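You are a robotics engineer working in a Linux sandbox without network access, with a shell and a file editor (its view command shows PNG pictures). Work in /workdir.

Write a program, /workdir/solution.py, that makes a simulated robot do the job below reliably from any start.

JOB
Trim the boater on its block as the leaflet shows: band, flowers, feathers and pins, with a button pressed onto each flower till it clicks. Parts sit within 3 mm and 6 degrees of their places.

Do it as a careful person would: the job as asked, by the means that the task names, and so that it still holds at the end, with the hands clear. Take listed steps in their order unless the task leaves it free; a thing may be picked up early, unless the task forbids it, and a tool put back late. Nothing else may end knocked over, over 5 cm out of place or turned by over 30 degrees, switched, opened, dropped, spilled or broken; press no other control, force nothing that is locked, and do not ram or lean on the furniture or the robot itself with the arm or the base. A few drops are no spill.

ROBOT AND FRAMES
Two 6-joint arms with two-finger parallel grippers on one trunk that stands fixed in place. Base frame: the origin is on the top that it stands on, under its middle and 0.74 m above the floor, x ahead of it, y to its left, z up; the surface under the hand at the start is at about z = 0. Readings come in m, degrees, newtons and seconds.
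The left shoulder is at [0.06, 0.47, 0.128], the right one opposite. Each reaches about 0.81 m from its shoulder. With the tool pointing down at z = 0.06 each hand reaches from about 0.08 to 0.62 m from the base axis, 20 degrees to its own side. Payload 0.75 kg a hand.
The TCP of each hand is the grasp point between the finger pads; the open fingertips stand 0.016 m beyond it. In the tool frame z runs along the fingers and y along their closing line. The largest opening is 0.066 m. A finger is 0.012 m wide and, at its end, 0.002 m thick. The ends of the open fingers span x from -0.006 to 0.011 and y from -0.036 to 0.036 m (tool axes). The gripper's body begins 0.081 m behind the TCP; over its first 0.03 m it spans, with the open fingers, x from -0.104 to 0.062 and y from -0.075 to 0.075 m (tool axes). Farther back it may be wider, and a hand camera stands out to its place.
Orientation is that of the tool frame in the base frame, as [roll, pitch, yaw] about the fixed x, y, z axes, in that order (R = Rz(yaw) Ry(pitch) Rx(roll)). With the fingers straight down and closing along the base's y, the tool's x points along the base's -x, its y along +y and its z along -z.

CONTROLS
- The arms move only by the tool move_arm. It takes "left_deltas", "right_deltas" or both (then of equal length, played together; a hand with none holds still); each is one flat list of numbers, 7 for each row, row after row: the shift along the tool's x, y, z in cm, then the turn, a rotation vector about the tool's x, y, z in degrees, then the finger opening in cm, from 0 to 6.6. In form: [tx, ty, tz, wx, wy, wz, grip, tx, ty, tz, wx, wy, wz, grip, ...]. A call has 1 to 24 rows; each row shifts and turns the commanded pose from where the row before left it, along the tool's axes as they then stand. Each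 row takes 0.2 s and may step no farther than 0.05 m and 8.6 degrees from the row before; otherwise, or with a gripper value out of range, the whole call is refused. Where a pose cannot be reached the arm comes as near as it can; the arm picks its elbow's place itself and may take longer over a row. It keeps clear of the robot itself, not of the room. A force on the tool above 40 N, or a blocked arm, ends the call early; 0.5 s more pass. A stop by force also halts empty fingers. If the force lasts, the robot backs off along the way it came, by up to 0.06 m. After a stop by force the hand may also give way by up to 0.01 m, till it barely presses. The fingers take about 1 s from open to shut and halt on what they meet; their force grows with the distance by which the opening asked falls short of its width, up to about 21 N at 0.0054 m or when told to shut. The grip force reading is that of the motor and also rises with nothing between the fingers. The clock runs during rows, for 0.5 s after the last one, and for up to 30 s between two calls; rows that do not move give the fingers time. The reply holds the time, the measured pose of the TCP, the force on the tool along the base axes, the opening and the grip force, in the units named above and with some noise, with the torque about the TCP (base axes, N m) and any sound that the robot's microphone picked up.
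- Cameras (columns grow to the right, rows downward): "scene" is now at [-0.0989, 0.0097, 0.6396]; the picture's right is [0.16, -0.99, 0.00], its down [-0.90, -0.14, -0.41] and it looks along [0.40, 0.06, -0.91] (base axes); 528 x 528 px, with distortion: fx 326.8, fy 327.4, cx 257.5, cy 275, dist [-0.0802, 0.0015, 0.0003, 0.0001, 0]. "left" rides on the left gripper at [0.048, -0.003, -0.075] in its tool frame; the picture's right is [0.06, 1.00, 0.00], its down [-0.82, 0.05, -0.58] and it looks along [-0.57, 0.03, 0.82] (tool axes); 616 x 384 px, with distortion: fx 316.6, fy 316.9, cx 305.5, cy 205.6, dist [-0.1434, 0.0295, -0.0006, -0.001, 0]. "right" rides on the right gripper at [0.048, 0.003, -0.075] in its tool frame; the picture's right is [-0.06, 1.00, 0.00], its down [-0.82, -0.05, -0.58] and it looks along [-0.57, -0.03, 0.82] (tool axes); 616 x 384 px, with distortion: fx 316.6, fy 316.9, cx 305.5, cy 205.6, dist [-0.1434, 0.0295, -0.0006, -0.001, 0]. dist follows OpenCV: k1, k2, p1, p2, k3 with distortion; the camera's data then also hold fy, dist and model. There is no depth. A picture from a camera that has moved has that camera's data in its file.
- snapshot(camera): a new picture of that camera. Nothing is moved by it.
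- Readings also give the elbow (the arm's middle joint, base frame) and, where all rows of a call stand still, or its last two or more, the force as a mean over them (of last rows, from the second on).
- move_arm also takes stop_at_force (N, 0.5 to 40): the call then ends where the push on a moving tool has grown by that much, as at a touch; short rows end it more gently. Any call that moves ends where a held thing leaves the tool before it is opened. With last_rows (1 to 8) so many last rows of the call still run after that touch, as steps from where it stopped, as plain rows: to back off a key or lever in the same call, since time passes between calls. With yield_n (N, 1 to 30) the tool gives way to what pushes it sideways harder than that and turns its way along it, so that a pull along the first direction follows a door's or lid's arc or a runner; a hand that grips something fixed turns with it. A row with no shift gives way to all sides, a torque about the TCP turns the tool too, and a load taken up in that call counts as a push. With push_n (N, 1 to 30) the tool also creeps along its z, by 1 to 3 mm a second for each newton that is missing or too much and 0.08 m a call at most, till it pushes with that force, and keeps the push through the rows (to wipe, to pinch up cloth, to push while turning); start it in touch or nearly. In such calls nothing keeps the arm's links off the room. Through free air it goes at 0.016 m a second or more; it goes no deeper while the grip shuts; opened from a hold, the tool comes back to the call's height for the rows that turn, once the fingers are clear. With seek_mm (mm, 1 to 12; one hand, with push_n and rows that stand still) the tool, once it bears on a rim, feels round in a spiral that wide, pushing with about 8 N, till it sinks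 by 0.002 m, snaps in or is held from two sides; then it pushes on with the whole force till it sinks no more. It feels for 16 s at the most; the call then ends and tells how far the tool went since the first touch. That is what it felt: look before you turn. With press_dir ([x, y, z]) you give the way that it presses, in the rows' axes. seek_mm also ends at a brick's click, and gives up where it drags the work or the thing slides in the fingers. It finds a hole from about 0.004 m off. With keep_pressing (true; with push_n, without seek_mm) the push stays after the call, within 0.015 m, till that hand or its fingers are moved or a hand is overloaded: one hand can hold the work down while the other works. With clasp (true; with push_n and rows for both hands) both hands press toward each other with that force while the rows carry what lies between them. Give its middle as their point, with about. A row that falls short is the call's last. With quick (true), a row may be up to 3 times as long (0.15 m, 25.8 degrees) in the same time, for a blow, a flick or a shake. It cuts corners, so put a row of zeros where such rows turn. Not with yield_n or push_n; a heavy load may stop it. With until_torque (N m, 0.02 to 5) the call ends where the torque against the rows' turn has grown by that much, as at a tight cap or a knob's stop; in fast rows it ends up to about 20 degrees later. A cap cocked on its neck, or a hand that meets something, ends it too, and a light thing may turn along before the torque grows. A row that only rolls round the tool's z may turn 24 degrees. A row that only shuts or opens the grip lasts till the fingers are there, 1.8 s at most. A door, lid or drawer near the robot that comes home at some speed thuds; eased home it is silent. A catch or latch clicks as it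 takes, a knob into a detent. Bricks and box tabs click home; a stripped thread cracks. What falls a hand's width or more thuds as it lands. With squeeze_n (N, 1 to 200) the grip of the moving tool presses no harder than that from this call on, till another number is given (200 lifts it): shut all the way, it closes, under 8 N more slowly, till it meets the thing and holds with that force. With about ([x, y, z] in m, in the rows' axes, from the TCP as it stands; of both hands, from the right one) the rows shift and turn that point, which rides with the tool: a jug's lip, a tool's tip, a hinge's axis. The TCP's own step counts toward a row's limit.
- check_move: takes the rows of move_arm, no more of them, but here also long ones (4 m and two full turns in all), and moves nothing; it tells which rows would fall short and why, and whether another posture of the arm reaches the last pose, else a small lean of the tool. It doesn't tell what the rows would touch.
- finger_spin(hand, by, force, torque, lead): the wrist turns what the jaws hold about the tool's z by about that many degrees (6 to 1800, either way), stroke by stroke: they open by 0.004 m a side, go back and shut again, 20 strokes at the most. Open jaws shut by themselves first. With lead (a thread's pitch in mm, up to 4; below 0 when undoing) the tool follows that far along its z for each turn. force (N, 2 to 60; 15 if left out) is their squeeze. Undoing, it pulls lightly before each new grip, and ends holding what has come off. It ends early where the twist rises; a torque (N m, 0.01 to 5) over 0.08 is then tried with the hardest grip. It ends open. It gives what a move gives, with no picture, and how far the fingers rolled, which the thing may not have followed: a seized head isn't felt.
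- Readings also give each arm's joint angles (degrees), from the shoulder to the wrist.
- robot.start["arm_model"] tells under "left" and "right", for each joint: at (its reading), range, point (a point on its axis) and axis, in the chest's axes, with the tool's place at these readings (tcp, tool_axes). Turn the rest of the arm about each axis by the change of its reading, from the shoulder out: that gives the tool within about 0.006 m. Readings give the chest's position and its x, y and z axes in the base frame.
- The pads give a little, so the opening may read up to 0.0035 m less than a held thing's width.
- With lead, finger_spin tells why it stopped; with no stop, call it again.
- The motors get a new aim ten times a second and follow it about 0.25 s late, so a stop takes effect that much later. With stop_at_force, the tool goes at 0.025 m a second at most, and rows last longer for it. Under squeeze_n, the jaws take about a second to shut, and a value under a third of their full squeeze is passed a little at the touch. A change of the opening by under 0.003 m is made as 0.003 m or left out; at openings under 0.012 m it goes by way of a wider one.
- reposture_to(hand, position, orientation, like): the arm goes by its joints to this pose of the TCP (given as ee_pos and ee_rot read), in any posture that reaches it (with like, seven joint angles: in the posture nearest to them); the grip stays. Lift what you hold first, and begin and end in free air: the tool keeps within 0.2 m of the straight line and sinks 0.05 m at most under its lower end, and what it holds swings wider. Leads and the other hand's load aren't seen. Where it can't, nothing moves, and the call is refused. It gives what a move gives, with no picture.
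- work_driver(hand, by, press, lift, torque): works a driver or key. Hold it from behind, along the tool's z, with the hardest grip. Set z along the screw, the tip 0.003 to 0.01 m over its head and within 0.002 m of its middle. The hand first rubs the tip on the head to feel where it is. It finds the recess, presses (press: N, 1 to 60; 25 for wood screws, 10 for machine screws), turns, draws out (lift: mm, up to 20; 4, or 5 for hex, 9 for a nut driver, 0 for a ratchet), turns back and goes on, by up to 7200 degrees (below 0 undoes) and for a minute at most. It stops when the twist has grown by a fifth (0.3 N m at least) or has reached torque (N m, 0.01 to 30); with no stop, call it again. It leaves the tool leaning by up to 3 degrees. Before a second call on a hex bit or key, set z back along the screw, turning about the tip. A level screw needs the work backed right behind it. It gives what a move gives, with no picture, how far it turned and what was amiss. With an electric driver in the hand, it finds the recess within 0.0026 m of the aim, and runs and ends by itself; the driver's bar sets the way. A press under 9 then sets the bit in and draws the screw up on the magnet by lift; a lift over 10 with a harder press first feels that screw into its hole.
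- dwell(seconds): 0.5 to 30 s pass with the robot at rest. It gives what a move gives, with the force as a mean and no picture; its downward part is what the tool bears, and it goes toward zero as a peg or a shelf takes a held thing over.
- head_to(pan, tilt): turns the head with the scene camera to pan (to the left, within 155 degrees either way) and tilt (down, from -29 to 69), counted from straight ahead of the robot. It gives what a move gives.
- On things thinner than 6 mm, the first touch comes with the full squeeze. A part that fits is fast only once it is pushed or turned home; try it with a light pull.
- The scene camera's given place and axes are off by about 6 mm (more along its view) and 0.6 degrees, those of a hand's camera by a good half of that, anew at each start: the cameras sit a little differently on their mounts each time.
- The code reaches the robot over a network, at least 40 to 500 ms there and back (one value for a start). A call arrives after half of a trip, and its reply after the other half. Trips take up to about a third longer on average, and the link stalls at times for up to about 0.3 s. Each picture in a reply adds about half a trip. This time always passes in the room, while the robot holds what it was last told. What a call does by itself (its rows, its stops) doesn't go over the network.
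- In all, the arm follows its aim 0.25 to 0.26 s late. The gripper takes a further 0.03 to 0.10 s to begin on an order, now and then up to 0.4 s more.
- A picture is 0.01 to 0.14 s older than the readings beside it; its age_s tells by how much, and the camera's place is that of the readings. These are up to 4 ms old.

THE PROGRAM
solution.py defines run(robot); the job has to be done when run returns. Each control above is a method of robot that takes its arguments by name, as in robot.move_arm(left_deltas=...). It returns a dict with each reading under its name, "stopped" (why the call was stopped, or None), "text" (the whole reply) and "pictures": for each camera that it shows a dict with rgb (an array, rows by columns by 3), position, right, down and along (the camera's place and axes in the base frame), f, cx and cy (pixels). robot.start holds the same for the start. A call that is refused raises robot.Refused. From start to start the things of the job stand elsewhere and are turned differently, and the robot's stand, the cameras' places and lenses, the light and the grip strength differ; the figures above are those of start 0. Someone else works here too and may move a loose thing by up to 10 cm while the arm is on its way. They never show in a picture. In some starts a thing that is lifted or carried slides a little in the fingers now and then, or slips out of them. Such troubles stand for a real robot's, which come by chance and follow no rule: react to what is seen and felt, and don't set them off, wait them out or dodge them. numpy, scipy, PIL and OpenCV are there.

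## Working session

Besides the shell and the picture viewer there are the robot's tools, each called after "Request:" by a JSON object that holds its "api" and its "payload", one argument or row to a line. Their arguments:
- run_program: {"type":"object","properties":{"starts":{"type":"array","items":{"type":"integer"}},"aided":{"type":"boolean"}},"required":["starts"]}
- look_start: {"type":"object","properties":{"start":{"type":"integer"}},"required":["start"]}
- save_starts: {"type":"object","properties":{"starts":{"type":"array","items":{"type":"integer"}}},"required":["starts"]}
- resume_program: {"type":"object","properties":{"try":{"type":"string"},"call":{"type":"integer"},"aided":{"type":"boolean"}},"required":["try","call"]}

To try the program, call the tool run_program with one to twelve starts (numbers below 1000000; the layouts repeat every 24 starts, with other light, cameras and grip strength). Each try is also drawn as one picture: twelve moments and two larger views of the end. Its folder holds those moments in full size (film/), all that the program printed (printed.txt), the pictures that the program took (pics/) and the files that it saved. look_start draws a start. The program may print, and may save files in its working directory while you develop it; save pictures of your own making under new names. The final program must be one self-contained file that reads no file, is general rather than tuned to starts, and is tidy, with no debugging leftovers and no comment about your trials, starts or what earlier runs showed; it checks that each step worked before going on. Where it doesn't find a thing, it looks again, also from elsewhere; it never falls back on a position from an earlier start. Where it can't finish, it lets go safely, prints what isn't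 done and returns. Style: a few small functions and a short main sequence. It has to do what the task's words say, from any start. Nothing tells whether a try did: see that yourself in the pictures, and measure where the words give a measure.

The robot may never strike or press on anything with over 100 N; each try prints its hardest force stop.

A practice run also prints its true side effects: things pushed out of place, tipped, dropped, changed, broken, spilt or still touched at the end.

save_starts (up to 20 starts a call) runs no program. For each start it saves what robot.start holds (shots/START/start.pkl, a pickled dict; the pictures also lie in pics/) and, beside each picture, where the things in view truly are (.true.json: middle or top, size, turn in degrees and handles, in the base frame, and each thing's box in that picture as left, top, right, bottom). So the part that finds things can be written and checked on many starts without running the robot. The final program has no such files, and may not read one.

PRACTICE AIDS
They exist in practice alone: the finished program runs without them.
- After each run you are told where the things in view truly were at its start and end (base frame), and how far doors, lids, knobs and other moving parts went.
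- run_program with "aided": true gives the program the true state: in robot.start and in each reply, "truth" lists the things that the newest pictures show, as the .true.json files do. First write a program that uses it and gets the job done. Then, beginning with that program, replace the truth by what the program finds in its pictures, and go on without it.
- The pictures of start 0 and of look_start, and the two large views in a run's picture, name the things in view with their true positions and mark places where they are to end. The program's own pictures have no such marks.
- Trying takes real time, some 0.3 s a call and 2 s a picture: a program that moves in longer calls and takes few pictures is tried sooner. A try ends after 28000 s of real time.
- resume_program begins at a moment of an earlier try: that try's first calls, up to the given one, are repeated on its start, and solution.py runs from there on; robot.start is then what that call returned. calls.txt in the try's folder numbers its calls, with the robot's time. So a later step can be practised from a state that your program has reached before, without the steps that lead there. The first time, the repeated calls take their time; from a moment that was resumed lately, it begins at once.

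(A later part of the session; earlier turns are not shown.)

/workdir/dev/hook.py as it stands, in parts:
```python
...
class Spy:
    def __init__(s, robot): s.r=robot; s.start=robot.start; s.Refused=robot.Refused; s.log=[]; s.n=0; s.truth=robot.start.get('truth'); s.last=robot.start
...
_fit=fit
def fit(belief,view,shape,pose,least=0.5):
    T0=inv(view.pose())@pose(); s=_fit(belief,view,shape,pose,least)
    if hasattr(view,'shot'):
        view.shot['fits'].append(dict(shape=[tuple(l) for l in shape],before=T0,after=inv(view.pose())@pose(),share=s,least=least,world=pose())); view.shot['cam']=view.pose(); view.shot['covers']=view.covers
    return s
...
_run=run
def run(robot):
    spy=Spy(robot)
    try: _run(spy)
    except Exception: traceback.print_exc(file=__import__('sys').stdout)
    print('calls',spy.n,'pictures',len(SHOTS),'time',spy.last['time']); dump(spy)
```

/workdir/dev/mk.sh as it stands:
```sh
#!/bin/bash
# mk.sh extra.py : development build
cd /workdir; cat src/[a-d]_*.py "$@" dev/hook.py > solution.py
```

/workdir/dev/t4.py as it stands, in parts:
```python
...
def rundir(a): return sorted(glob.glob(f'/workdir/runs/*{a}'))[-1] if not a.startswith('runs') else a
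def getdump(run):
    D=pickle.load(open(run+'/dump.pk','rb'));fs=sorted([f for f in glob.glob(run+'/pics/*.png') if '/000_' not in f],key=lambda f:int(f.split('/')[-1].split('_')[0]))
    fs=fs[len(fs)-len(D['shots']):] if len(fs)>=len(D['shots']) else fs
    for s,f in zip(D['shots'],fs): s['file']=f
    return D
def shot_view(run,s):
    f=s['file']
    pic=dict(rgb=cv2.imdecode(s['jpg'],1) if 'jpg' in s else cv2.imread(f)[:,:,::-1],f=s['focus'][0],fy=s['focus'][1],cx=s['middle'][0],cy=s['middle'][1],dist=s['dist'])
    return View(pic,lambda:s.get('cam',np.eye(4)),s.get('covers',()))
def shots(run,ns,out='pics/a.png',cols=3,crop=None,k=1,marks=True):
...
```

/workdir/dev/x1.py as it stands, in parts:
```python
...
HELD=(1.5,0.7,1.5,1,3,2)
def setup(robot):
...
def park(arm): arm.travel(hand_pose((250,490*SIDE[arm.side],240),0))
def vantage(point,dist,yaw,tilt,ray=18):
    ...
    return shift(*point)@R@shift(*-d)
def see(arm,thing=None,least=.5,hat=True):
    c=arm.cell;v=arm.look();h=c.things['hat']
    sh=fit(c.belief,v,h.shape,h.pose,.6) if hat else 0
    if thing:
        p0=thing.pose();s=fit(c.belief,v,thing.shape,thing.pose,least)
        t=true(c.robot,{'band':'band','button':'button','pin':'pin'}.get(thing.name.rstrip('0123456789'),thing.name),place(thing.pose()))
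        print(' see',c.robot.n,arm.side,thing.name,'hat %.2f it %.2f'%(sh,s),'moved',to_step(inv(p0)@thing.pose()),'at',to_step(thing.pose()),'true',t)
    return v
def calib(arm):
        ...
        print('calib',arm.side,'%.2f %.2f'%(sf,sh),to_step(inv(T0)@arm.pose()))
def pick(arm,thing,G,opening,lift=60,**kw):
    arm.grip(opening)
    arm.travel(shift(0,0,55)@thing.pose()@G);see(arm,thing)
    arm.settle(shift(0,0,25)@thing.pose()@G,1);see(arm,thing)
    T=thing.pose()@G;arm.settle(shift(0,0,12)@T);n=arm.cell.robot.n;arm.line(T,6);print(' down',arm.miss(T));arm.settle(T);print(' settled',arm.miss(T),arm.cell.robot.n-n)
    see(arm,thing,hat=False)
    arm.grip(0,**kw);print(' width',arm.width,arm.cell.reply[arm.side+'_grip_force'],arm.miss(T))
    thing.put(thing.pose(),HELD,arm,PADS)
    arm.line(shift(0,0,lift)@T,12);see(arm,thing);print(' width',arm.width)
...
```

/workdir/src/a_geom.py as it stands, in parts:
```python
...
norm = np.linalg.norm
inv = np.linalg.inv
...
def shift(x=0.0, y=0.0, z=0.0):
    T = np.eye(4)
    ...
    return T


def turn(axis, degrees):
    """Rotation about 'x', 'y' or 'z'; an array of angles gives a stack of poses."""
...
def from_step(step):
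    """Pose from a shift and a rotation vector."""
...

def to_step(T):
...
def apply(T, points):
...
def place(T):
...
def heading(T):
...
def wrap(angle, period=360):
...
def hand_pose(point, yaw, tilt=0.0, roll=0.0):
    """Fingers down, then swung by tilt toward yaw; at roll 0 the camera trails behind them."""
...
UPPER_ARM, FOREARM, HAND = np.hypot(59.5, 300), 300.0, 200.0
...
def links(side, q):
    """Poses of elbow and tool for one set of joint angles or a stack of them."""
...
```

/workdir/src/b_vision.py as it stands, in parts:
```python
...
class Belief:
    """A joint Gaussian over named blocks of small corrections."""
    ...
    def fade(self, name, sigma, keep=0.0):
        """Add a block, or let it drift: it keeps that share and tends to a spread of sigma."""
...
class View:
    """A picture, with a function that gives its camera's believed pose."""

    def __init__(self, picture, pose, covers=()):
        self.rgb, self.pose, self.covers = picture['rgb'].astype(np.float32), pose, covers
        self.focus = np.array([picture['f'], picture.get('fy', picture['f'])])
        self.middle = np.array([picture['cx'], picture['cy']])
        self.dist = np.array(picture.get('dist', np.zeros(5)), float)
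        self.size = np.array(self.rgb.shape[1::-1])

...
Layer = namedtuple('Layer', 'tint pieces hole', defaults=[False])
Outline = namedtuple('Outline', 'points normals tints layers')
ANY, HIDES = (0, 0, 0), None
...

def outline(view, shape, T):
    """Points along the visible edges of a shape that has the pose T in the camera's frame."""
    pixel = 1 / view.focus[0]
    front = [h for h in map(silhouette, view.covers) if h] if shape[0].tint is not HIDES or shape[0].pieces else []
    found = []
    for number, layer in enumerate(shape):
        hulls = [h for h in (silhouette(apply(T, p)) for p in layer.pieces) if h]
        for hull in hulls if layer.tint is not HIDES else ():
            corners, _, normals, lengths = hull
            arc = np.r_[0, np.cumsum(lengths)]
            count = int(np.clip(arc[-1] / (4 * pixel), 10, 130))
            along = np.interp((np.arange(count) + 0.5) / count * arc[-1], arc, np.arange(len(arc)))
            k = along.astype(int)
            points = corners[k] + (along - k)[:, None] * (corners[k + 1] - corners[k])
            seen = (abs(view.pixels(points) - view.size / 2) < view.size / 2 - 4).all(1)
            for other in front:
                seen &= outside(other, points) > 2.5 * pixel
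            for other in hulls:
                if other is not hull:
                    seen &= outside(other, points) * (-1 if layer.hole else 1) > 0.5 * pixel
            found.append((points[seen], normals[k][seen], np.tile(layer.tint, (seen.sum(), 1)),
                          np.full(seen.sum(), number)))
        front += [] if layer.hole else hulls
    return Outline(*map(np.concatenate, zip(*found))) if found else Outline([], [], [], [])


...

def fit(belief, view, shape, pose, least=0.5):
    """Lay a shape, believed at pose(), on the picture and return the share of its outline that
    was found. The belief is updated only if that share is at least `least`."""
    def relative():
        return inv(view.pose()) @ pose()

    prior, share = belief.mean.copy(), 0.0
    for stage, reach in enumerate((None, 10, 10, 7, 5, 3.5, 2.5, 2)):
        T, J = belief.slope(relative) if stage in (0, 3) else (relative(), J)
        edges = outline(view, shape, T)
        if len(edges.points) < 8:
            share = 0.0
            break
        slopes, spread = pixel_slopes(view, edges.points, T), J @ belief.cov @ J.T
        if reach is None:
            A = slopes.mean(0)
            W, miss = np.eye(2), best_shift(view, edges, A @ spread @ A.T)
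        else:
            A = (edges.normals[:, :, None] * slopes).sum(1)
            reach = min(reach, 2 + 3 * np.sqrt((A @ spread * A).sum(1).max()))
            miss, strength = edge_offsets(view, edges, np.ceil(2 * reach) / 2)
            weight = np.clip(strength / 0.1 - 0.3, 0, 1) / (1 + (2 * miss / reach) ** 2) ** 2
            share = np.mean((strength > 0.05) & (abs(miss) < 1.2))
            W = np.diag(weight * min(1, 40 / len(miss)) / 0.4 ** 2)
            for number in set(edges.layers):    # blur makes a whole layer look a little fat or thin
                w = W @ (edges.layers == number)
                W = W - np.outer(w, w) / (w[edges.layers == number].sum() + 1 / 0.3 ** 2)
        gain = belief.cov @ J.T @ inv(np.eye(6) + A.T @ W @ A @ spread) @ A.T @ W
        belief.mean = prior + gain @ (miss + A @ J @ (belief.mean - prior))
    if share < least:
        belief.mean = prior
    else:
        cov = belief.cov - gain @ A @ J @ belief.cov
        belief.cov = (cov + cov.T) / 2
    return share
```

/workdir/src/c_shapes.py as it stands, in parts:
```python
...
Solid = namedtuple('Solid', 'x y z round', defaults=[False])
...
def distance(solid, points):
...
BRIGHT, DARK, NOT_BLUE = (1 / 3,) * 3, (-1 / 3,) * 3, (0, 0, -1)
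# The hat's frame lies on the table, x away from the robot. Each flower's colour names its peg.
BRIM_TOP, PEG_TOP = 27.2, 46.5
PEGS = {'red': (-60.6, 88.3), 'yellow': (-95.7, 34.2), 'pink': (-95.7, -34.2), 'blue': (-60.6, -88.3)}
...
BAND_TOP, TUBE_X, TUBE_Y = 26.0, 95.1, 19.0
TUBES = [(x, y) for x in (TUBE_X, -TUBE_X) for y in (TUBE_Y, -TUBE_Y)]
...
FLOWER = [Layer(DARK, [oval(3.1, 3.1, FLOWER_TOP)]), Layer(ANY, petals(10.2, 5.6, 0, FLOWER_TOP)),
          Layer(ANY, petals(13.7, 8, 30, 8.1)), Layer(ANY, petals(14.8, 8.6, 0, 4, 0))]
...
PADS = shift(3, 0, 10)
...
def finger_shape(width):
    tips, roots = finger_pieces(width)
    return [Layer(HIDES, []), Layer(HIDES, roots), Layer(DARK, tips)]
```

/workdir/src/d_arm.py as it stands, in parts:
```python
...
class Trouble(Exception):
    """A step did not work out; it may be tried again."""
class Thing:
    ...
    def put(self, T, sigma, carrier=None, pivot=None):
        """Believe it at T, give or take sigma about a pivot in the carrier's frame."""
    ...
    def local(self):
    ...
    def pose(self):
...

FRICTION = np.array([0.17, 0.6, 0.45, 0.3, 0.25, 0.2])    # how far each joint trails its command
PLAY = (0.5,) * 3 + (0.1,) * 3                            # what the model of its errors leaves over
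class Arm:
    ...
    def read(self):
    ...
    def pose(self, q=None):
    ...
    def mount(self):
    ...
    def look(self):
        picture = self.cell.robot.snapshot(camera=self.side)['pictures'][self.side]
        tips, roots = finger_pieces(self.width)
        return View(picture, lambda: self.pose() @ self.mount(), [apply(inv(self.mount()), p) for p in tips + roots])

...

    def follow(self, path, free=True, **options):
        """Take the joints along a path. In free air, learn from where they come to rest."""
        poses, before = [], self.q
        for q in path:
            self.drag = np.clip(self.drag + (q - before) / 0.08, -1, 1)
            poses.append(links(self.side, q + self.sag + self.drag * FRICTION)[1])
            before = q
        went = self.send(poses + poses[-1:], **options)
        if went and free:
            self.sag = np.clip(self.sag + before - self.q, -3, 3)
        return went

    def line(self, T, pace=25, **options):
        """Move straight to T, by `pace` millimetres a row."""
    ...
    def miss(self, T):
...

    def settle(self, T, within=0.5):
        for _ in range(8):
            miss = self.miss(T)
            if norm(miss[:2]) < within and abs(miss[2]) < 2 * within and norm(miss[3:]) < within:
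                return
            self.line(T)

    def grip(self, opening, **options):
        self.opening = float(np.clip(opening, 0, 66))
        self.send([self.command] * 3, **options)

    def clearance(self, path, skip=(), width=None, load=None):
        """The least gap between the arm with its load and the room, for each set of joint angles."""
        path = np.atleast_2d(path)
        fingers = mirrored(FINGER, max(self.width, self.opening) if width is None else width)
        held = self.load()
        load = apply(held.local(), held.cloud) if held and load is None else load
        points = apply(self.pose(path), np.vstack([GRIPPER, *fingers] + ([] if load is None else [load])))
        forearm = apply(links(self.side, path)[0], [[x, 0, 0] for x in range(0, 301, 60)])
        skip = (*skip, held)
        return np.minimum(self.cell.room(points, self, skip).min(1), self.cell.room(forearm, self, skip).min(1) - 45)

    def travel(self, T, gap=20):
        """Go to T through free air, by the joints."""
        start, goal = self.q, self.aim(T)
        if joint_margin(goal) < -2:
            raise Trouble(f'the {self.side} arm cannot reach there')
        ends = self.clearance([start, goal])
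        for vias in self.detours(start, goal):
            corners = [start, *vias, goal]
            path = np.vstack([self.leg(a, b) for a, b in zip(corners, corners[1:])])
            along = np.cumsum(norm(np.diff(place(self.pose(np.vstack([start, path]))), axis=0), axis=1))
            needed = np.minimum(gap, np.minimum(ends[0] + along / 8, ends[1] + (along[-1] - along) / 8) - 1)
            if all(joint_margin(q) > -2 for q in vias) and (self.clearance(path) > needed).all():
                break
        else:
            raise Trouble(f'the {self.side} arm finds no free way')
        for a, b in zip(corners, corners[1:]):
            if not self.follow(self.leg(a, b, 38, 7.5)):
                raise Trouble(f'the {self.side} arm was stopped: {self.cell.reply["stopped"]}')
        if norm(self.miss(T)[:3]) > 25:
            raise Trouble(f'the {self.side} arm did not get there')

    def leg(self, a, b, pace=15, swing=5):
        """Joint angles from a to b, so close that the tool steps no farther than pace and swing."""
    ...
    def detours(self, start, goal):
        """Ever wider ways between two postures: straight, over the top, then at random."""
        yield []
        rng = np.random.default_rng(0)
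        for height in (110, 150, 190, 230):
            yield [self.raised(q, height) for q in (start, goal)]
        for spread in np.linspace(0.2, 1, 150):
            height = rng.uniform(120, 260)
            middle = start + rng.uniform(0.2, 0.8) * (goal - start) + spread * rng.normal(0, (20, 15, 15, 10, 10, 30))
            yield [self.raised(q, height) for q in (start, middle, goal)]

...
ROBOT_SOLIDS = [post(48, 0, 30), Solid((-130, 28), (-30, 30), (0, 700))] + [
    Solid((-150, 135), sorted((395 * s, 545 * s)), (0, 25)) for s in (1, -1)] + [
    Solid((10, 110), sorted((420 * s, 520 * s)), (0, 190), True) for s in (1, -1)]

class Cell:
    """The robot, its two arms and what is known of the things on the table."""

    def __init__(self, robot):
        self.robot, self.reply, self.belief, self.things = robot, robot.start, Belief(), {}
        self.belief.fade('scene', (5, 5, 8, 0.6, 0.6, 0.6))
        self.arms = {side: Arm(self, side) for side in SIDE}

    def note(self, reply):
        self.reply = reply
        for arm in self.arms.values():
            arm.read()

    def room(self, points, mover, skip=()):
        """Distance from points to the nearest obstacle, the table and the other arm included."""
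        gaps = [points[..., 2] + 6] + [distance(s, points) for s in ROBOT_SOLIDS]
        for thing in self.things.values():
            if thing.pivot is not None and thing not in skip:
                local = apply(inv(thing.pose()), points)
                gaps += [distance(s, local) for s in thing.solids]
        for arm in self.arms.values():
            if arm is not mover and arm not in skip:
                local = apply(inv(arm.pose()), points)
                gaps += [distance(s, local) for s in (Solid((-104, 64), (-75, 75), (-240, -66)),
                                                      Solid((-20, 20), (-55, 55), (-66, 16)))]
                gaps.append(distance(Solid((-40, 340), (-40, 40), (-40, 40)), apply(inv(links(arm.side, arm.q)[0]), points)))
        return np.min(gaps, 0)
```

View /workdir/pics/a.png

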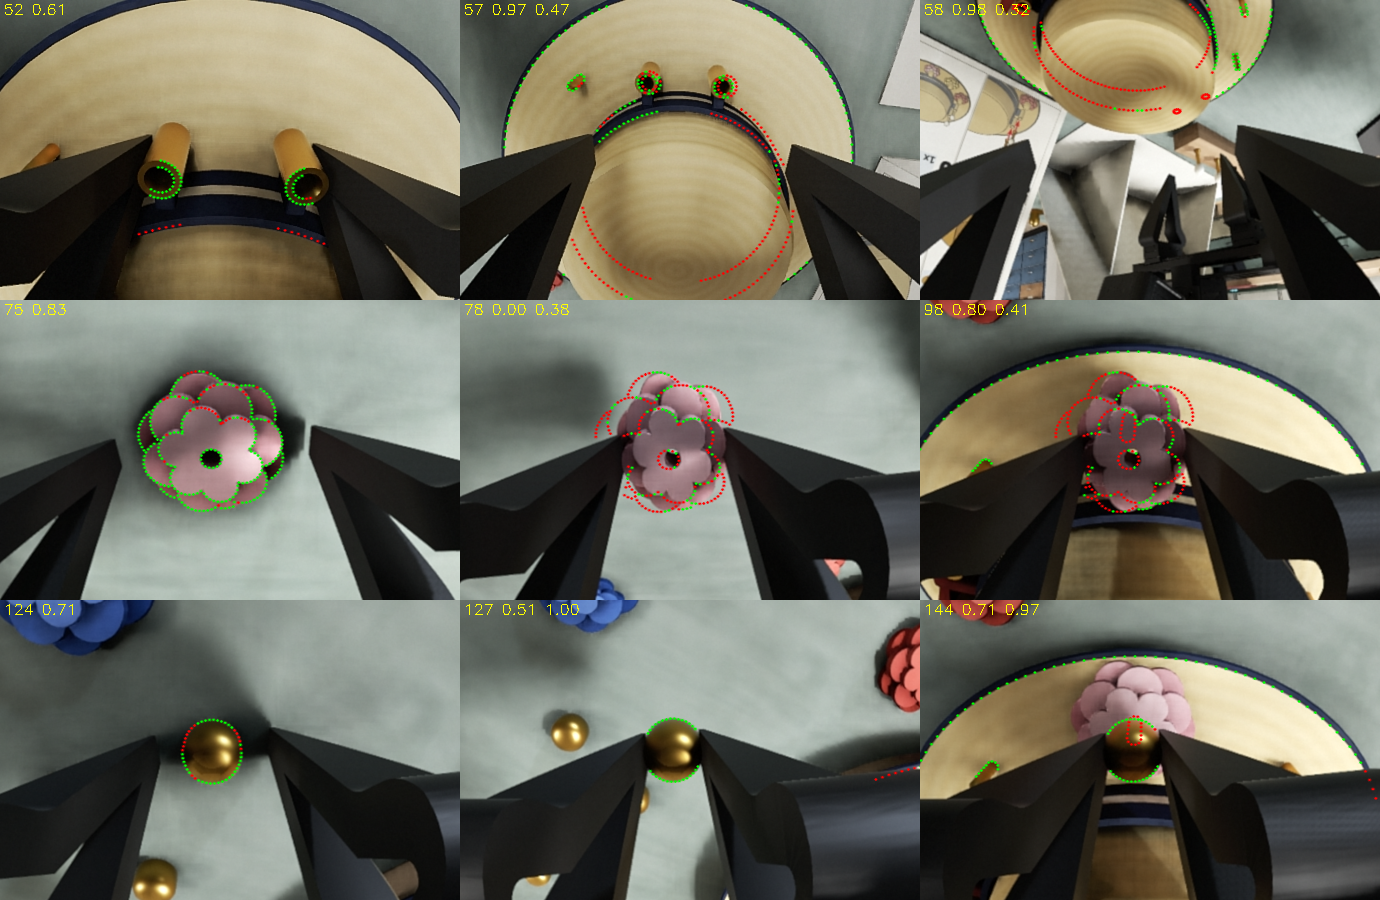

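```bash
cd /workdir; python3 - <<'EOF'
s=open('src/c_shapes.py').read()
s=s.replace("BRIM_TOP, PEG_TOP = 27.2, 46.5","BRIM_TOP, PEG_TOP = 25.0, 44.3")
open('src/c_shapes.py','w').write(s)
s=open('src/b_vision.py').read()
s=s.replace('''def outline(view, shape, T):
    """Points along the visible edges of a shape that has the pose T in the camera's frame."""
    pixel = 1 / view.focus[0]
    front = [h for h in map(silhouette, view.covers) if h] if shape[0].tint is not HIDES or shape[0].pieces else []
    found = []
''','''def outline(view, shape, T):
    """Points along the edges of a shape that has the pose T in the camera's frame, as far as
    neither the shape itself nor the view's covers hide them."""
    pixel = 1 / view.focus[0]
    front, found = [h for h in map(silhouette, view.covers) if h], []
''')
s=s.replace("def fit(belief, view, shape, pose, least=0.5):","def fit(belief, view, shape, pose, least=0.5, hidden=None):")
s=s.replace('''        edges = outline(view, shape, T)
        if len''','''        edges = outline(view, shape, T)
        if hidden and len(edges.points):
            seen = ~hidden(apply(view.pose(), edges.points), place(view.pose()))
            edges = Outline(*(field[seen] for field in edges))
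        if len''')
s=s.replace("    if share < least:\n","    if share < least or not share:\n")
open('src/b_vision.py','w').write(s)
s=open('src/c_shapes.py').read()
s=s.replace("[Layer(HIDES, []), Layer(HIDES, roots), Layer(DARK, tips)]","[Layer(HIDES, roots), Layer(DARK, tips)]")
open('src/c_shapes.py','w').write(s)
s=open('src/d_arm.py').read()
s=s.replace("FRICTION = np.array([0.17, 0.6, 0.45, 0.3, 0.25, 0.2])    # how far each joint trails its command",
"FRICTION = np.array([0.08, 0.7, 0.38, 0.1, 0.1, 0.1])      # how far each joint trails its command\nSTIFFNESS = np.array([43, 280, 230, 10, 37, 10]) * 17.45     # N mm per degree")
s=s.replace('''    def follow(self, path, free=True, **options):
        """Take the joints along a path. In free air, learn from where they come to rest."""
        poses, before = [], self.q
        for q in path:
            self.drag = np.clip(self.drag + (q - before) / 0.08, -1, 1)
            poses.append(links(self.side, q + self.sag + self.drag * FRICTION)[1])
''','''    def follow(self, path, free=True, push=0.0, **options):
        """Take the joints along a path, bearing down with `push` newtons. In free air, learn from
        where they come to rest."""
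        poses, before = [], self.q
        tips = place(self.pose(self.q + np.vstack([np.zeros(6), np.eye(6)])) @ PADS)
        strain = push * np.degrees(tips[0, 2] - tips[1:, 2]) / STIFFNESS
        for q in path:
            self.drag = np.clip(self.drag + (q - before) / 0.2, -1, 1)
            poses.append(links(self.side, q + self.sag + self.drag * FRICTION + strain)[1])
''')
a=s.index("    def settle(");b=s.index("    def grip(")
s=s[:a]+'''    def descend(self, T, tip=place(PADS), within=0.5):
        """Come down to T with the point `tip` of the tool on course. The heavy joints stick, so
        they only ever sink, and the last corrections are left to the wrist."""
        for _ in range(14):
            now = self.pose()
            at, wrist = apply(now, [tip, (0, 0, -HAND)])
            error = apply(T, [tip])[0] - at
            height, aside = -error[2], norm(error[:2])
            if height < 0.8 and aside < within:
                return
            drop = max(0, height if height < 3.5 else min(height / 2, 20))
            if height > 9 or aside > 4:
                self.line(shift(0, 0, height - drop) @ T, 8)
            else:
                swing = 0.85 * np.degrees([-error[1], error[0], 0]) / (at - wrist)[2]
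                self.line(shift(*wrist - [0, 0, drop]) @ from_step(np.r_[0, 0, 0, swing]) @ shift(*-wrist) @ now, 3)

    def sink(self, depth):
        """Go straight down by depth, giving up where something resists; return what is left."""
        start = self.pose()
        for step in np.linspace(0, depth, int(depth / 4) + 2)[1:]:
            self.line(shift(0, 0, -step) @ start, 2, free=False)
            sunk = start[2, 3] - self.pose()[2, 3]
            if step - sunk > 5:
                break
        return depth - sunk

'''+s[b:]
s=s.replace('''    def room(self, points, mover, skip=()):''','''    def see(self, view, thing, least=0.5, shape=None):
        """Refine the belief with what a view shows of a thing; return the share that was found."""
        def hidden(points, eye):
            rays = (eye - points) / norm(eye - points, axis=1, keepdims=True)
            probes = points[:, None] + np.geomspace(4, 150, 14)[:, None] * rays[:, None]
            return (self.room(probes, (thing, *[a for a in self.arms.values() if a.side == view.camera])) < -1.5).any(1)
        return fit(self.belief, view, shape or thing.shape, thing.pose, least, hidden)

    def room(self, points, skip=()):''')
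s=s.replace("if arm is not mover and arm not in skip:","if arm not in skip:")
s=s.replace("skip = (*skip, held)","skip = (*skip, held, self)").replace("room(points, self, skip)","room(points, skip)").replace("room(forearm, self, skip)","room(forearm, skip)")
s=s.replace("return View(picture, lambda: self.pose() @ self.mount(), [apply(inv(self.mount()), p) for p in tips + roots])","return View(self.side, picture, lambda: self.pose() @ self.mount(),\n                    [apply(inv(self.mount()), p) for p in tips + roots])")
open('src/d_arm.py','w').write(s)
s=open('src/b_vision.py').read()
s=s.replace("def __init__(self, picture, pose, covers=()):\n","def __init__(self, camera, picture, pose, covers=()):\n        self.camera = camera\n")
open('src/b_vision.py','w').write(s)
s=open('dev/t4.py').read().replace("View(pic,","View(s['side'],pic,");open('dev/t4.py','w').write(s)
s=open('dev/hook.py').read().replace("least=0.5):","least=0.5,hidden=None):").replace("pose,least)","pose,least,hidden)");open('dev/hook.py','w').write(s)
s=open('dev/x1.py').read()
s=s[:s.index("def pick(")]
s=s.replace("sh=fit(c.belief,v,h.shape,h.pose,.6)","sh=c.see(v,h,.6)").replace("s=fit(c.belief,v,thing.shape,thing.pose,least)","s=c.see(v,thing,least)")
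s=s.replace("        sf=fit(","        v.covers=[]\n        sf=fit(")
s=s.replace("'moved',to_step(inv(p0)@thing.pose()),'at',to_step(thing.pose()),'true',t)","'mv',to_step(inv(p0)@thing.pose()),'at',to_step(thing.pose()),'true',*(t or ()))")
s+='''
def pick(arm,thing,G,opening,lift=60,back=55,**kw):
    arm.grip(opening)
    arm.travel(shift(0,0,back)@thing.pose()@G);see(arm,thing)
    arm.descend(shift(0,0,20)@thing.pose()@G,within=3);see(arm,thing)
    T=thing.pose()@G;n=arm.cell.robot.n;arm.descend(T,within=.8);print(' settled',arm.miss(T),arm.cell.robot.n-n)
    arm.grip(0,**kw);arm.grip(0);print(' width',arm.width,arm.cell.reply[arm.side+'_grip_force'],arm.miss(T))
    thing.put(thing.pose(),HELD,arm,PADS)
    T=arm.pose();arm.line(shift(0,0,10)@T,3);print(' lift',arm.miss(shift(0,0,10)@T));arm.line(shift(0,0,lift)@T,10);see(arm,thing);print(' width',arm.width)
def lower(arm,thing,goal,above,tip=0,err=(0,0),travel=True):
    tool=lambda dz:shift(*err,dz)@goal@inv(thing.local())
    tp=lambda:apply(thing.local(),[(0,0,tip)])[0]
    if travel: arm.travel(tool(above+30));see(arm,thing)
    arm.descend(tool(above+10),tp(),3);see(arm,thing)
    n=arm.cell.robot.n;arm.descend(tool(above),tp(),.4);print(' hover',to_step(inv(goal)@thing.pose()),arm.cell.robot.n-n)
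    left=arm.sink(thing.pose()[2,3]-goal[2,3]+2);print(' lowered',left,to_step(inv(goal)@thing.pose()),arm.cell.reply[arm.side+'_wrist_force']);see(arm,thing,hat=False)
def release(arm,thing,extra=8,up=60):
    T=arm.pose();thing.put(thing.pose(),(1.5,1.5,1.5,1,1,1));arm.line(T,free=False);arm.grip(arm.width+extra,squeeze_n=200);arm.line(shift(0,0,up)@T,8);see(arm,thing)
'''
open('dev/x0.py','w').write(s)
open('dev/x1.py','w').write('''
def run(robot):
    c=setup(robot);L,R=c.arms['left'],c.arms['right'];th=c.things;hat=th['hat'].pose()
    park(L);calib(R);park(R);calib(L)
    band=th['band'];G=shift(-TUBE_X,0,8)@hand_pose((0,0,0),0)@shift(-3,0,-16)
    pick(L,band,G,64,100)
    goal=hat@shift(0,0,BRIM_TOP)@turn('z',-90)
    lower(L,band,goal,66);release(L,band,12,90);park(L)
    for col,sq in (('pink',3),('blue',5)):
        f=th[col];peg=hat@shift(*PEGS[col],BRIM_TOP);yaw=np.degrees(np.arctan2(-PEGS[col][1],-PEGS[col][0]))
        rel=yaw-90+60*np.round(wrap(30-heading(f.pose())-(yaw-90))/60)
        G=hand_pose((0,0,1.5),rel)@shift(-3,0,-16)
        pick(R,f,G,60,squeeze_n=sq)
        goal=peg@turn('z',yaw-rel);lower(R,f,goal,22);release(R,f)
        b=th['button0' if col=='pink' else 'button1'];G=hand_pose((0,0,2),30)@shift(-3,0,-16)
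        pick(R,b,G,36)
        goal=peg@shift(0,0,11)@turn('z',yaw-30);lower(R,b,goal,11)
        if col=='pink':
            for k in range(1,6):
                R.line(R.pose(),free=False,push=5*k);print(' press',5*k,to_step(inv(goal)@b.pose()),c.reply['right_wrist_force']);see(R,b,hat=False)
        release(R,b,8,25)
        if col=='blue':
            R.grip(0);T=peg@shift(0,0,25)@hand_pose((0,0,0),yaw)@shift(-3,0,-16);R.descend(shift(0,0,10)@T);print(R.sink(12))
            for k in range(1,6):
                R.line(R.pose(),free=False,push=5*k);print(' press',5*k,R.miss(T),c.reply['right_wrist_force']);see(R,b,hat=False)
            R.line(shift(0,0,60)@T);see(R,b)
    park(R)
    # pins: pearl from above, then stem aslant
    for name,tube,G in (('pin2',2,hand_pose((0,0,31),0)@inv(PADS)),('pin1',3,hand_pose((0,0,16),0,35)@inv(PADS))):
        p=th[name];G=turn('z',-20-heading(p.pose()))@G
        pick(L,p,G,34,45)
        goal=band.pose()@shift(*TUBES[tube],BAND_TOP)@turn('z',heading(p.pose())+20)
        lower(L,p,goal,24,-21);release(L,p,14,50)
    f=th['purple'];G=hand_pose((0,3,65),180,0)@inv(PADS)
    pick(L,f,G,30,45,back=70,squeeze_n=8)
    T=L.pose();L.travel(hand_pose((250,100,200),0));see(L,f)
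    R.grip(66);R.travel(vantage(place(f.pose())+[0,0,35],170,80,75,15));see(R,f)
    L.travel(hand_pose((250,100,200),-80));see(R,f);see(L,f)
    L.grip(0,squeeze_n=200);print(L.width);see(R,f);see(L,f)
''')
EOF
dev/mk.sh dev/x0.py dev/x1.py; python3 -c "import solution"
```

```text
(no output)
```

Request:
{"api": "run_program", "payload": {
  "starts": [0],
  "aided": true
}}

```text
start 0: the program ran to its end; ended at 131 s after 89 calls; force stops 0; side effects: ht flower2 is still touched; picture: runs/010_start0/film.png
truly, at the start (base frame, m): navy hat band middle [0.162, 0.279, 0.013], turned -178.0 degrees; green feather middle [0.352, 0.391, 0.07], turned -83.0 degrees; pearl hat pin middle [0.362, 0.292, 0.038], turned -83.0 degrees; purple feather middle [0.358, 0.341, 0.07], turned -83.0 degrees; pearl hat pin middle [0.368, 0.242, 0.038], turned -83.0 degrees; red felt flower middle [0.157, -0.089, 0.006], turned -156.0 degrees; yellow felt flower middle [0.096, 0.114, 0.006], turned -107.0 degrees; pink felt flower middle [0.046, -0.182, 0.006], turned -106.0 degrees; blue felt flower middle [0.196, -0.249, 0.006], turned 85.0 degrees; gilt press button middle [0.227, -0.194, 0.007], turned 107.0 degrees; gilt press button middle [0.267, -0.234, 0.007], turned -24.0 degrees; gilt press button middle [0.379, -0.23, 0.007], turned 63.0 degrees; gilt press button middle [0.291, -0.19, 0.007], turned 103.0 degrees; plain boater middle [0.292, 0.02, 0.055], turned -90.0 degrees; leaflet middle [0.537, -0.153, 0.133], turned -92.0 degrees; feather holder middle [0.359, 0.316, 0.014], turned -83.0 degrees
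truly, at the end (base frame, m): navy hat band middle [0.293, 0.016, 0.038], turned -90.0 degrees; green feather middle [0.352, 0.391, 0.07], turned -83.0 degrees; pearl hat pin middle [0.362, 0.292, 0.038], turned -83.0 degrees; purple feather middle [0.358, 0.341, 0.07], turned -83.0 degrees; pearl hat pin middle [0.368, 0.242, 0.038], turned -83.0 degrees; red felt flower middle [0.157, -0.089, 0.006], turned -156.0 degrees; yellow felt flower middle [0.096, 0.114, 0.006], turned -107.0 degrees; pink felt flower middle [0.045, -0.182, 0.067], turned -106.0 degrees; blue felt flower middle [0.196, -0.249, 0.006], turned 85.0 degrees; gilt press button middle [0.227, -0.194, 0.007], turned 107.0 degrees; gilt press button middle [0.267, -0.234, 0.007], turned -24.0 degrees; gilt press button middle [0.379, -0.23, 0.007], turned 63.0 degrees; gilt press button middle [0.291, -0.19, 0.007], turned 103.0 degrees; feather holder middle [0.359, 0.316, 0.014], turned -83.0 degrees; plain boater middle [0.292, 0.02, 0.055], turned -90.0 degrees; short brim piece middle [0.29, -0.39, 0.012], turned 90.0 degrees
.2]
calib left 0.97 0.99 [ 0.3 -0.8  0.6  0.2  0.1  0. ]
 see 17 left band hat 0.91 it 0.91 mv [-0.4  0.4 -0.   0.   0.  -0.3] at [ 165.9  278.8   -0.     0.    -0.  -178.3] true [162. 279.  13.] -178.0 0
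 see 23 left band hat 0.00 it 0.84 mv [-0.   0.1  0.  -0.   0.   0. ] at [ 165.9  278.7   -0.     0.    -0.  -178.3] true [162. 279.  13.] -178.0 0
 settled [ 0.3 -0.2  0.4 -0.4  0.2  0.1] 4
 width 48.2 20.8 [ 0.2 -0.3  0.6 -0.5  0.1  0.3]
 lift [ 1.1  1.3 -1.6 -0.4  0.4 -0.3]
 see 32 left band hat 1.00 it 0.84 mv [-0.2 -0.2  0.  -0.  -0.1 -0.1] at [ 165.9  278.9   97.8    0.4   -0.4 -178.5] true [163. 280. 111.] -179.0 0
 width 48.2
 see 34 left band hat 0.97 it 0.80 mv [-0.1 -0.  -0.   0.   0.1 -0. ] at [291.5  24.6 116.7   0.7   1.  -90.1] true [292.  21. 130.] -90.0 1
 see 39 left band hat 0.97 it 0.82 mv [-0. -0. -0.  0.  0. -0.] at [292.2  19.7 100.4   0.    1.  -89.5] true [293.  16. 114.] -89.0 1
 hover [ 0.   0.3 66.2  0.4 -0.1 -0.2] 6
 lowered 2.1049373582721245 [ 0.8  1.7  0.4  0.5 -0.2 -0.3] [0.8, -1.2, 2.2]
 see 64 left band hat 0.00 it 0.77 mv [ 0.  0. -0. -0. -0. -0.] at [293.7  19.2  25.3   0.2  -0.6 -90.3] true [293.  16.  39.] -90.0 0
 see 68 left band hat 0.97 it 0.76 mv [ 0.1 -1.3 -0.4 -0.6 -0.   0. ] at [292.5  19.1  24.9  -0.3  -0.1 -90.3] true [293.  16.  38.] -90.0 0
 see 72 right pink hat 0.51 it 0.97 mv [ 1.   1.8 -0.   0.   0.  -0.2] at [  47.4 -183.5   -0.     0.    -0.  -106.2] true [  46. -182.    6.] -106.0 0
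 see 78 right pink hat 0.19 it 0.89 mv [-0.  -0.1 -0.   0.  -0.   0. ] at [  47.3 -183.4   -0.     0.    -0.  -106.2] true [  46. -182.    6.] -106.0 0
 settled [ 0.  -0.   1.1  0.1 -0.1  0.1] 6
 width 40.7 1.9 [ 0.  -0.1  1.2  0.1 -0.1  0.1]
 lift [ 0.7  2.4 -1.8 -0.8 -0.1 -0.2]
 see 89 right pink hat 0.34 it 0.69 mv [-0.6  2.1 -4.2  3.1  1.9  0.4] at [  48.4 -183.3   56.4    3.8   -1.7 -105.5] true [  45. -182.   67.] -106.0 0
 width 40.7
Traceback (most recent call last):
  File "solution.py", line 828, in run
    try: _run(spy)
         ~~~~^^^^^
  File "solution.py", line 761, in run
    goal=peg@turn('z',yaw-rel);lower(R,f,goal,22);release(R,f)
                               ~~~~~^^^^^^^^^^^^^
  File "solution.py", line 742, in lower
    if travel: arm.travel(tool(above+30));see(arm,thing)
               ~~~~~~~~~~^^^^^^^^^^^^^^^^
  File "solution.py", line 610, in travel
    raise Trouble(f'the {self.side} arm finds no free way')
<run_path>.Trouble: the right arm finds no free way
calls 89 pictures 16 time 131.0
```

```bash
cd /workdir; python3 - <<'EOF'
s=open('src/d_arm.py').read()
a=s.index("        ends = self.clearance([start, goal])");b=s.index("        for a, b in zip(corners, corners[1:]):\n            if not")
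s=s[:a]+'''        ends, best, corners = self.clearance([start, goal]) - 2, -np.inf, None
        for vias in self.detours(start, goal):
            way = [start, *vias, goal]
            path = np.vstack([self.leg(a, b) for a, b in zip(way, way[1:])])
            along = np.cumsum(norm(np.diff(place(self.pose(np.vstack([start, path]))), axis=0), axis=1))
            slack = np.clip(np.minimum(along, along[-1] - along) / 70 - 0.5, 0, 1)
            least = np.minimum(np.where(along < along[-1] / 2, *ends), gap)
            spare = (self.clearance(path) - least - slack * (gap - least)).min()
            if spare > best:
                best, corners = spare, way
            if best > -1:
                break
        if best < -gap / 2:
            raise Trouble(f'the {self.side} arm finds no free way')
'''+s[b:]
s=s.replace("np.linspace(0.2, 1, 150)","np.linspace(0.2, 1, 50)")
s=s.replace('''        gaps = [points[..., 2] + 6] + [distance(s, points) for s in ROBOT_SOLIDS]
        for thing in self.things.values():
            if thing.pivot is not None and thing not in skip:
                local = apply(inv(thing.pose()), points)
                gaps += [distance(s, local) for s in thing.solids]
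        for arm in self.arms.values():
            if arm not in skip:
                local = apply(inv(arm.pose()), points)
                gaps += [distance(s, local) for s in (Solid((-104, 64), (-75, 75), (-240, -66)),
                                                      Solid((-20, 20), (-55, 55), (-66, 16)))]
                gaps.append(distance(Solid((-40, 340), (-40, 40), (-40, 40)), apply(inv(links(arm.side, arm.q)[0]), points)))
        return np.min(gaps, 0)
''','''        owners = [(np.eye(4), ROBOT_SOLIDS)]
        owners += [(t.pose(), t.solids) for t in self.things.values() if t.pivot is not None and t not in skip]
        for arm in self.arms.values():
            if arm not in skip:
                owners += [(arm.pose(), HAND_SOLIDS), (links(arm.side, arm.q)[0], FOREARM_SOLIDS)]
        flat = points.reshape(-1, 3)
        gaps = np.minimum(flat[:, 2] + 12, FAR)
        for T, solids in owners:
            local = apply(inv(T), flat)
            for solid in solids:
                low, high = np.transpose(solid[:3])
                near = np.flatnonzero((local[:, 2] < high[2] + FAR) & (local[:, 1] > low[1] - FAR)
                                      & (local[:, 1] < high[1] + FAR) & (local[:, 0] > low[0] - FAR))
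                if len(near):
                    gaps[near] = np.minimum(gaps[near], distance(solid, local[near]))
        return gaps.reshape(points.shape[:-1])
''')
s=s.replace('''

class Cell:''','''HAND_SOLIDS = [Solid((-104, 64), (-75, 75), (-240, -66)), Solid((-20, 20), (-55, 55), (-66, 16))]
FOREARM_SOLIDS = [Solid((-40, 340), (-40, 40), (-40, 40))]
FAR = 80.0


class Cell:''')
open('src/d_arm.py','w').write(s)
EOF
python3 dev/t4.py 010_start0 78,89 2 "(200,20,420,240)" 3
```

```text
(no output)
```

View /workdir/pics/a.png

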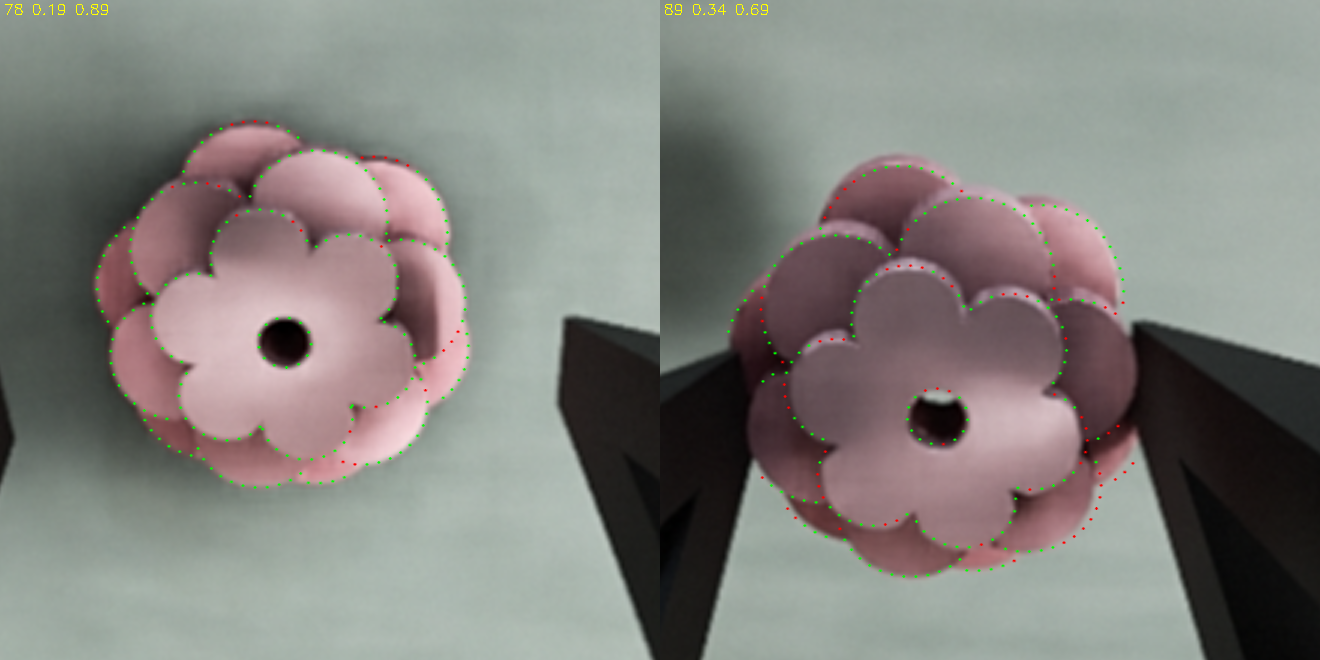

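```bash
cd /workdir; cat >> src/c_shapes.py <<'EOF'
def squashed(shape, direction, ratio):
    S = np.eye(3) + (ratio - 1) * np.outer(direction, direction)
    return [layer._replace(pieces=[piece @ S for piece in layer.pieces]) for layer in shape]


EOF
python3 -c "
exec(open('dev/t4.py').read().split('if __name__')[0])
for run,n in (('010_start0',89),('009_start0',78),('009_start0',188)):
  D=getdump(rundir(run));s=[s for s in D['shots'] if s['n']==n][0];v=shot_view(run,s);v.pose=lambda:np.eye(4)
  T0=s['fits'][-1]['before'];d=(inv(T0)@inv(mount('right')))[:3,1]
  print(s['width'])
  for r in (1,.98,.96,.94,.92,.9) if n==89 else (.78,.76,.74,.72,.7):
    B=Belief();B.fade('f',(1.5,1.5,1.5,2,2,2))
    sh=fit(B,v,squashed(FLOWER,d,r),lambda:T0@from_step(B['f']),.1);print(r,round(sh,2),B['f'])
"
```

```text
40.7
1 0.71 [-0.59  2.   -4.07  2.52  2.17  0.55]
0.98 0.8 [-0.44  1.7  -3.47  1.96  1.19  0.38]
0.96 0.85 [-0.25  1.4  -2.85  1.49  0.37  0.19]
0.94 0.89 [-0.05  0.7  -1.65  0.29 -0.22  0.14]
0.92 0.9 [ 0.09  0.1  -0.57 -0.73 -0.65  0.14]
0.9 0.86 [ 0.2  -0.25  0.11 -1.38 -0.98  0.14]
32.2
0.78 0.84 [-1.31  0.57 -2.07  1.32  0.45  1.09]
0.76 0.89 [-1.08  0.07 -1.09  0.6  -0.69  1.12]
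0.74 0.85 [-0.92 -0.64  0.19 -0.58 -1.15  0.98]
0.72 0.76 [-0.72 -1.05  0.98 -1.35 -1.96  0.79]
0.7 0.63 [-0.35 -1.29  1.46 -1.52 -3.31  0.38]
32.0
0.78 0.74 [-0.95 -2.18 -0.38 -1.73 -0.27  1.13]
0.76 0.85 [-1.11 -2.02  0.09 -1.12 -0.03  0.95]
0.74 0.88 [-1.42 -1.77  0.85 -0.64  0.61  0.82]
0.72 0.83 [-1.93 -1.35  1.96 -0.16  1.48  0.62]
0.7 0.71 [-2.61 -0.76  3.36  0.72  2.53  0.44]
```

```bash
cd /workdir; python3 - <<'EOF'
s=open('dev/x0.py').read()
s=s.replace("s=c.see(v,thing,least)","s=c.see(v,thing,least,squashed(FLOWER,thing.local()[1,:3],(arm.width+1)/44.7) if thing.name in PEGS and thing.carrier else None)")
open('dev/x0.py','w').write(s)
EOF
dev/mk.sh dev/x0.py dev/x1.py; python3 -c "import solution"
```

```text
(no output)
```

Request:
{"api": "run_program", "payload": {
  "starts": [0],
  "aided": true
}}

```text
start 0: the program ran to its end; ended at 356 s after 292 calls; force stops 1, the hardest at 40 N; side effects: none; picture: runs/011_start0/film.png
truly, at the start (base frame, m): navy hat band middle [0.162, 0.279, 0.013], turned -178.0 degrees; green feather middle [0.352, 0.391, 0.07], turned -83.0 degrees; pearl hat pin middle [0.362, 0.292, 0.038], turned -83.0 degrees; purple feather middle [0.358, 0.341, 0.07], turned -83.0 degrees; pearl hat pin middle [0.368, 0.242, 0.038], turned -83.0 degrees; red felt flower middle [0.157, -0.089, 0.006], turned -156.0 degrees; yellow felt flower middle [0.096, 0.114, 0.006], turned -107.0 degrees; pink felt flower middle [0.046, -0.182, 0.006], turned -106.0 degrees; blue felt flower middle [0.196, -0.249, 0.006], turned 85.0 degrees; gilt press button middle [0.227, -0.194, 0.007], turned 107.0 degrees; gilt press button middle [0.267, -0.234, 0.007], turned -24.0 degrees; gilt press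 button middle [0.379, -0.23, 0.007], turned 63.0 degrees; gilt press button middle [0.291, -0.19, 0.007], turned 103.0 degrees; plain boater middle [0.292, 0.02, 0.055], turned -90.0 degrees; leaflet middle [0.537, -0.153, 0.133], turned -92.0 degrees; feather holder middle [0.359, 0.316, 0.014], turned -83.0 degrees
truly, at the end (base frame, m): navy hat band middle [0.292, 0.015, 0.038], turned -90.0 degrees; green feather middle [0.352, 0.391, 0.07], turned -83.0 degrees; pearl hat pin middle [0.362, 0.292, 0.038], turned -83.0 degrees; purple feather middle [0.358, 0.341, 0.07], turned -83.0 degrees; pearl hat pin middle [0.368, 0.242, 0.038], turned -83.0 degrees; red felt flower middle [0.157, -0.089, 0.006], turned -156.0 degrees; yellow felt flower middle [0.096, 0.114, 0.006], turned -107.0 degrees; pink felt flower middle [0.195, -0.019, 0.031], turned -106.0 degrees; blue felt flower middle [0.231, -0.07, 0.031], turned 94.0 degrees; gilt press button middle [0.196, -0.015, 0.044], turned 89.0 degrees; gilt press button middle [0.232, -0.069, 0.044], turned 1.0 degrees; gilt press button middle [0.379, -0.23, 0.007], turned 63.0 degrees; gilt press button middle [0.291, -0.19, 0.007], turned 103.0 degrees; feather holder middle [0.359, 0.316, 0.014], turned -83.0 degrees; leaflet middle [0.527, 0.31, 0.133], turned 90.0 degrees; long brim piece middle [0.29, -0.47, 0.012], turned 0.0 degrees
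 [-0. -0.  0.  0. -0. -0.] at [232.2 -67.8  35.8   0.2  -0.2  25.3] true [232. -69.  45.] 1.0 3
 see 265 right button1 hat 0.95 it 0.00 mv [ 0.  0.  0.  0. -0. -0.] at [232.2 -67.8  35.8   0.2  -0.2  25.3] true [232. -69.  45.] 1.0 0
4.057402830002701
 press 5 [-2.7  0.4 -1.3 -0.2 -3.8  0.1] [-2.0, -5.3, 10.5]
 see 277 right button1 hat 0.00 it 0.00 mv [ 0.  0.  0.  0. -0. -0.] at [232.2 -67.8  35.8   0.2  -0.2  25.3] true [232. -68.  45.] 1.0 1
 press 10 [-2.6  0.5 -1.2 -0.2 -3.8 -0. ] [-0.1, -0.1, 16.7]
 see 279 right button1 hat 0.00 it 0.00 mv [ 0.  0.  0.  0. -0. -0.] at [232.2 -67.8  35.8   0.2  -0.2  25.3] true [232. -68.  45.] 1.0 1
  [280] move_arm None heard: snap
 press 15 [-2.3  0.2  0.  -0.2 -3.6  0.1] [-1.3, -0.9, 18.3]
 see 281 right button1 hat 0.00 it 0.00 mv [ 0.  0.  0.  0. -0. -0.] at [232.2 -67.8  35.8   0.2  -0.2  25.3] true [232. -69.  44.] 1.0 0
 press 20 [-2.4  0.2  0.  -0.2 -3.7  0.1] [0.7, 1.5, 27.4]
 see 283 right button1 hat 0.00 it 0.00 mv [ 0.  0.  0.  0. -0. -0.] at [232.2 -67.8  35.8   0.2  -0.2  25.3] true [232. -69.  44.] 1.0 0
 press 25 [-2.4  0.   0.  -0.2 -3.8  0. ] [-0.1, 0.8, 32.3]
 see 285 right button1 hat 0.00 it 0.00 mv [ 0.  0.  0.  0. -0. -0.] at [232.2 -67.8  35.8   0.2  -0.2  25.3] true [232. -69.  44.] 1.0 0
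 see 287 right button1 hat 0.90 it 0.00 mv [ 0. -0.  0. -0. -0. -0.] at [232.2 -67.8  35.8   0.2  -0.2  25.3] true [232. -69.  44.] 1.0 0
  [292] move_arm stopped in row 3 (left hand): the force on the tool passed its limit at 40 N (the readings are from after the stop); the commanded pose is now the measured one stops so far: 1, the hardest at 40 N | stopped in row 3 (left hand): the force on the tool passed its limit at 40 N (the readings are from after the stop); the commanded pose is now the measured one
Traceback (most recent call last):
  File "solution.py", line 844, in run
    try: _run(spy)
         ~~~~^^^^^
  File "solution.py", line 794, in run
    pick(L,p,G,34,45)
    ~~~~^^^^^^^^^^^^^
  File "solution.py", line 749, in pick
    arm.travel(shift(0,0,back)@thing.pose()@G);see(arm,thing)
    ~~~~~~~~~~^^^^^^^^^^^^^^^^^^^^^^^^^^^^^^^^
  File "solution.py", line 622, in travel
    raise Trouble(f'the {self.side} arm was stopped: {self.cell.reply["stopped"]}')
<run_path>.Trouble: the left arm was stopped: stopped in row 3 (left hand): the force on the tool passed its limit at 40 N (the readings are from after the stop); the commanded pose is now the measured one
calls 292 pictures 52 time 356.3
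```

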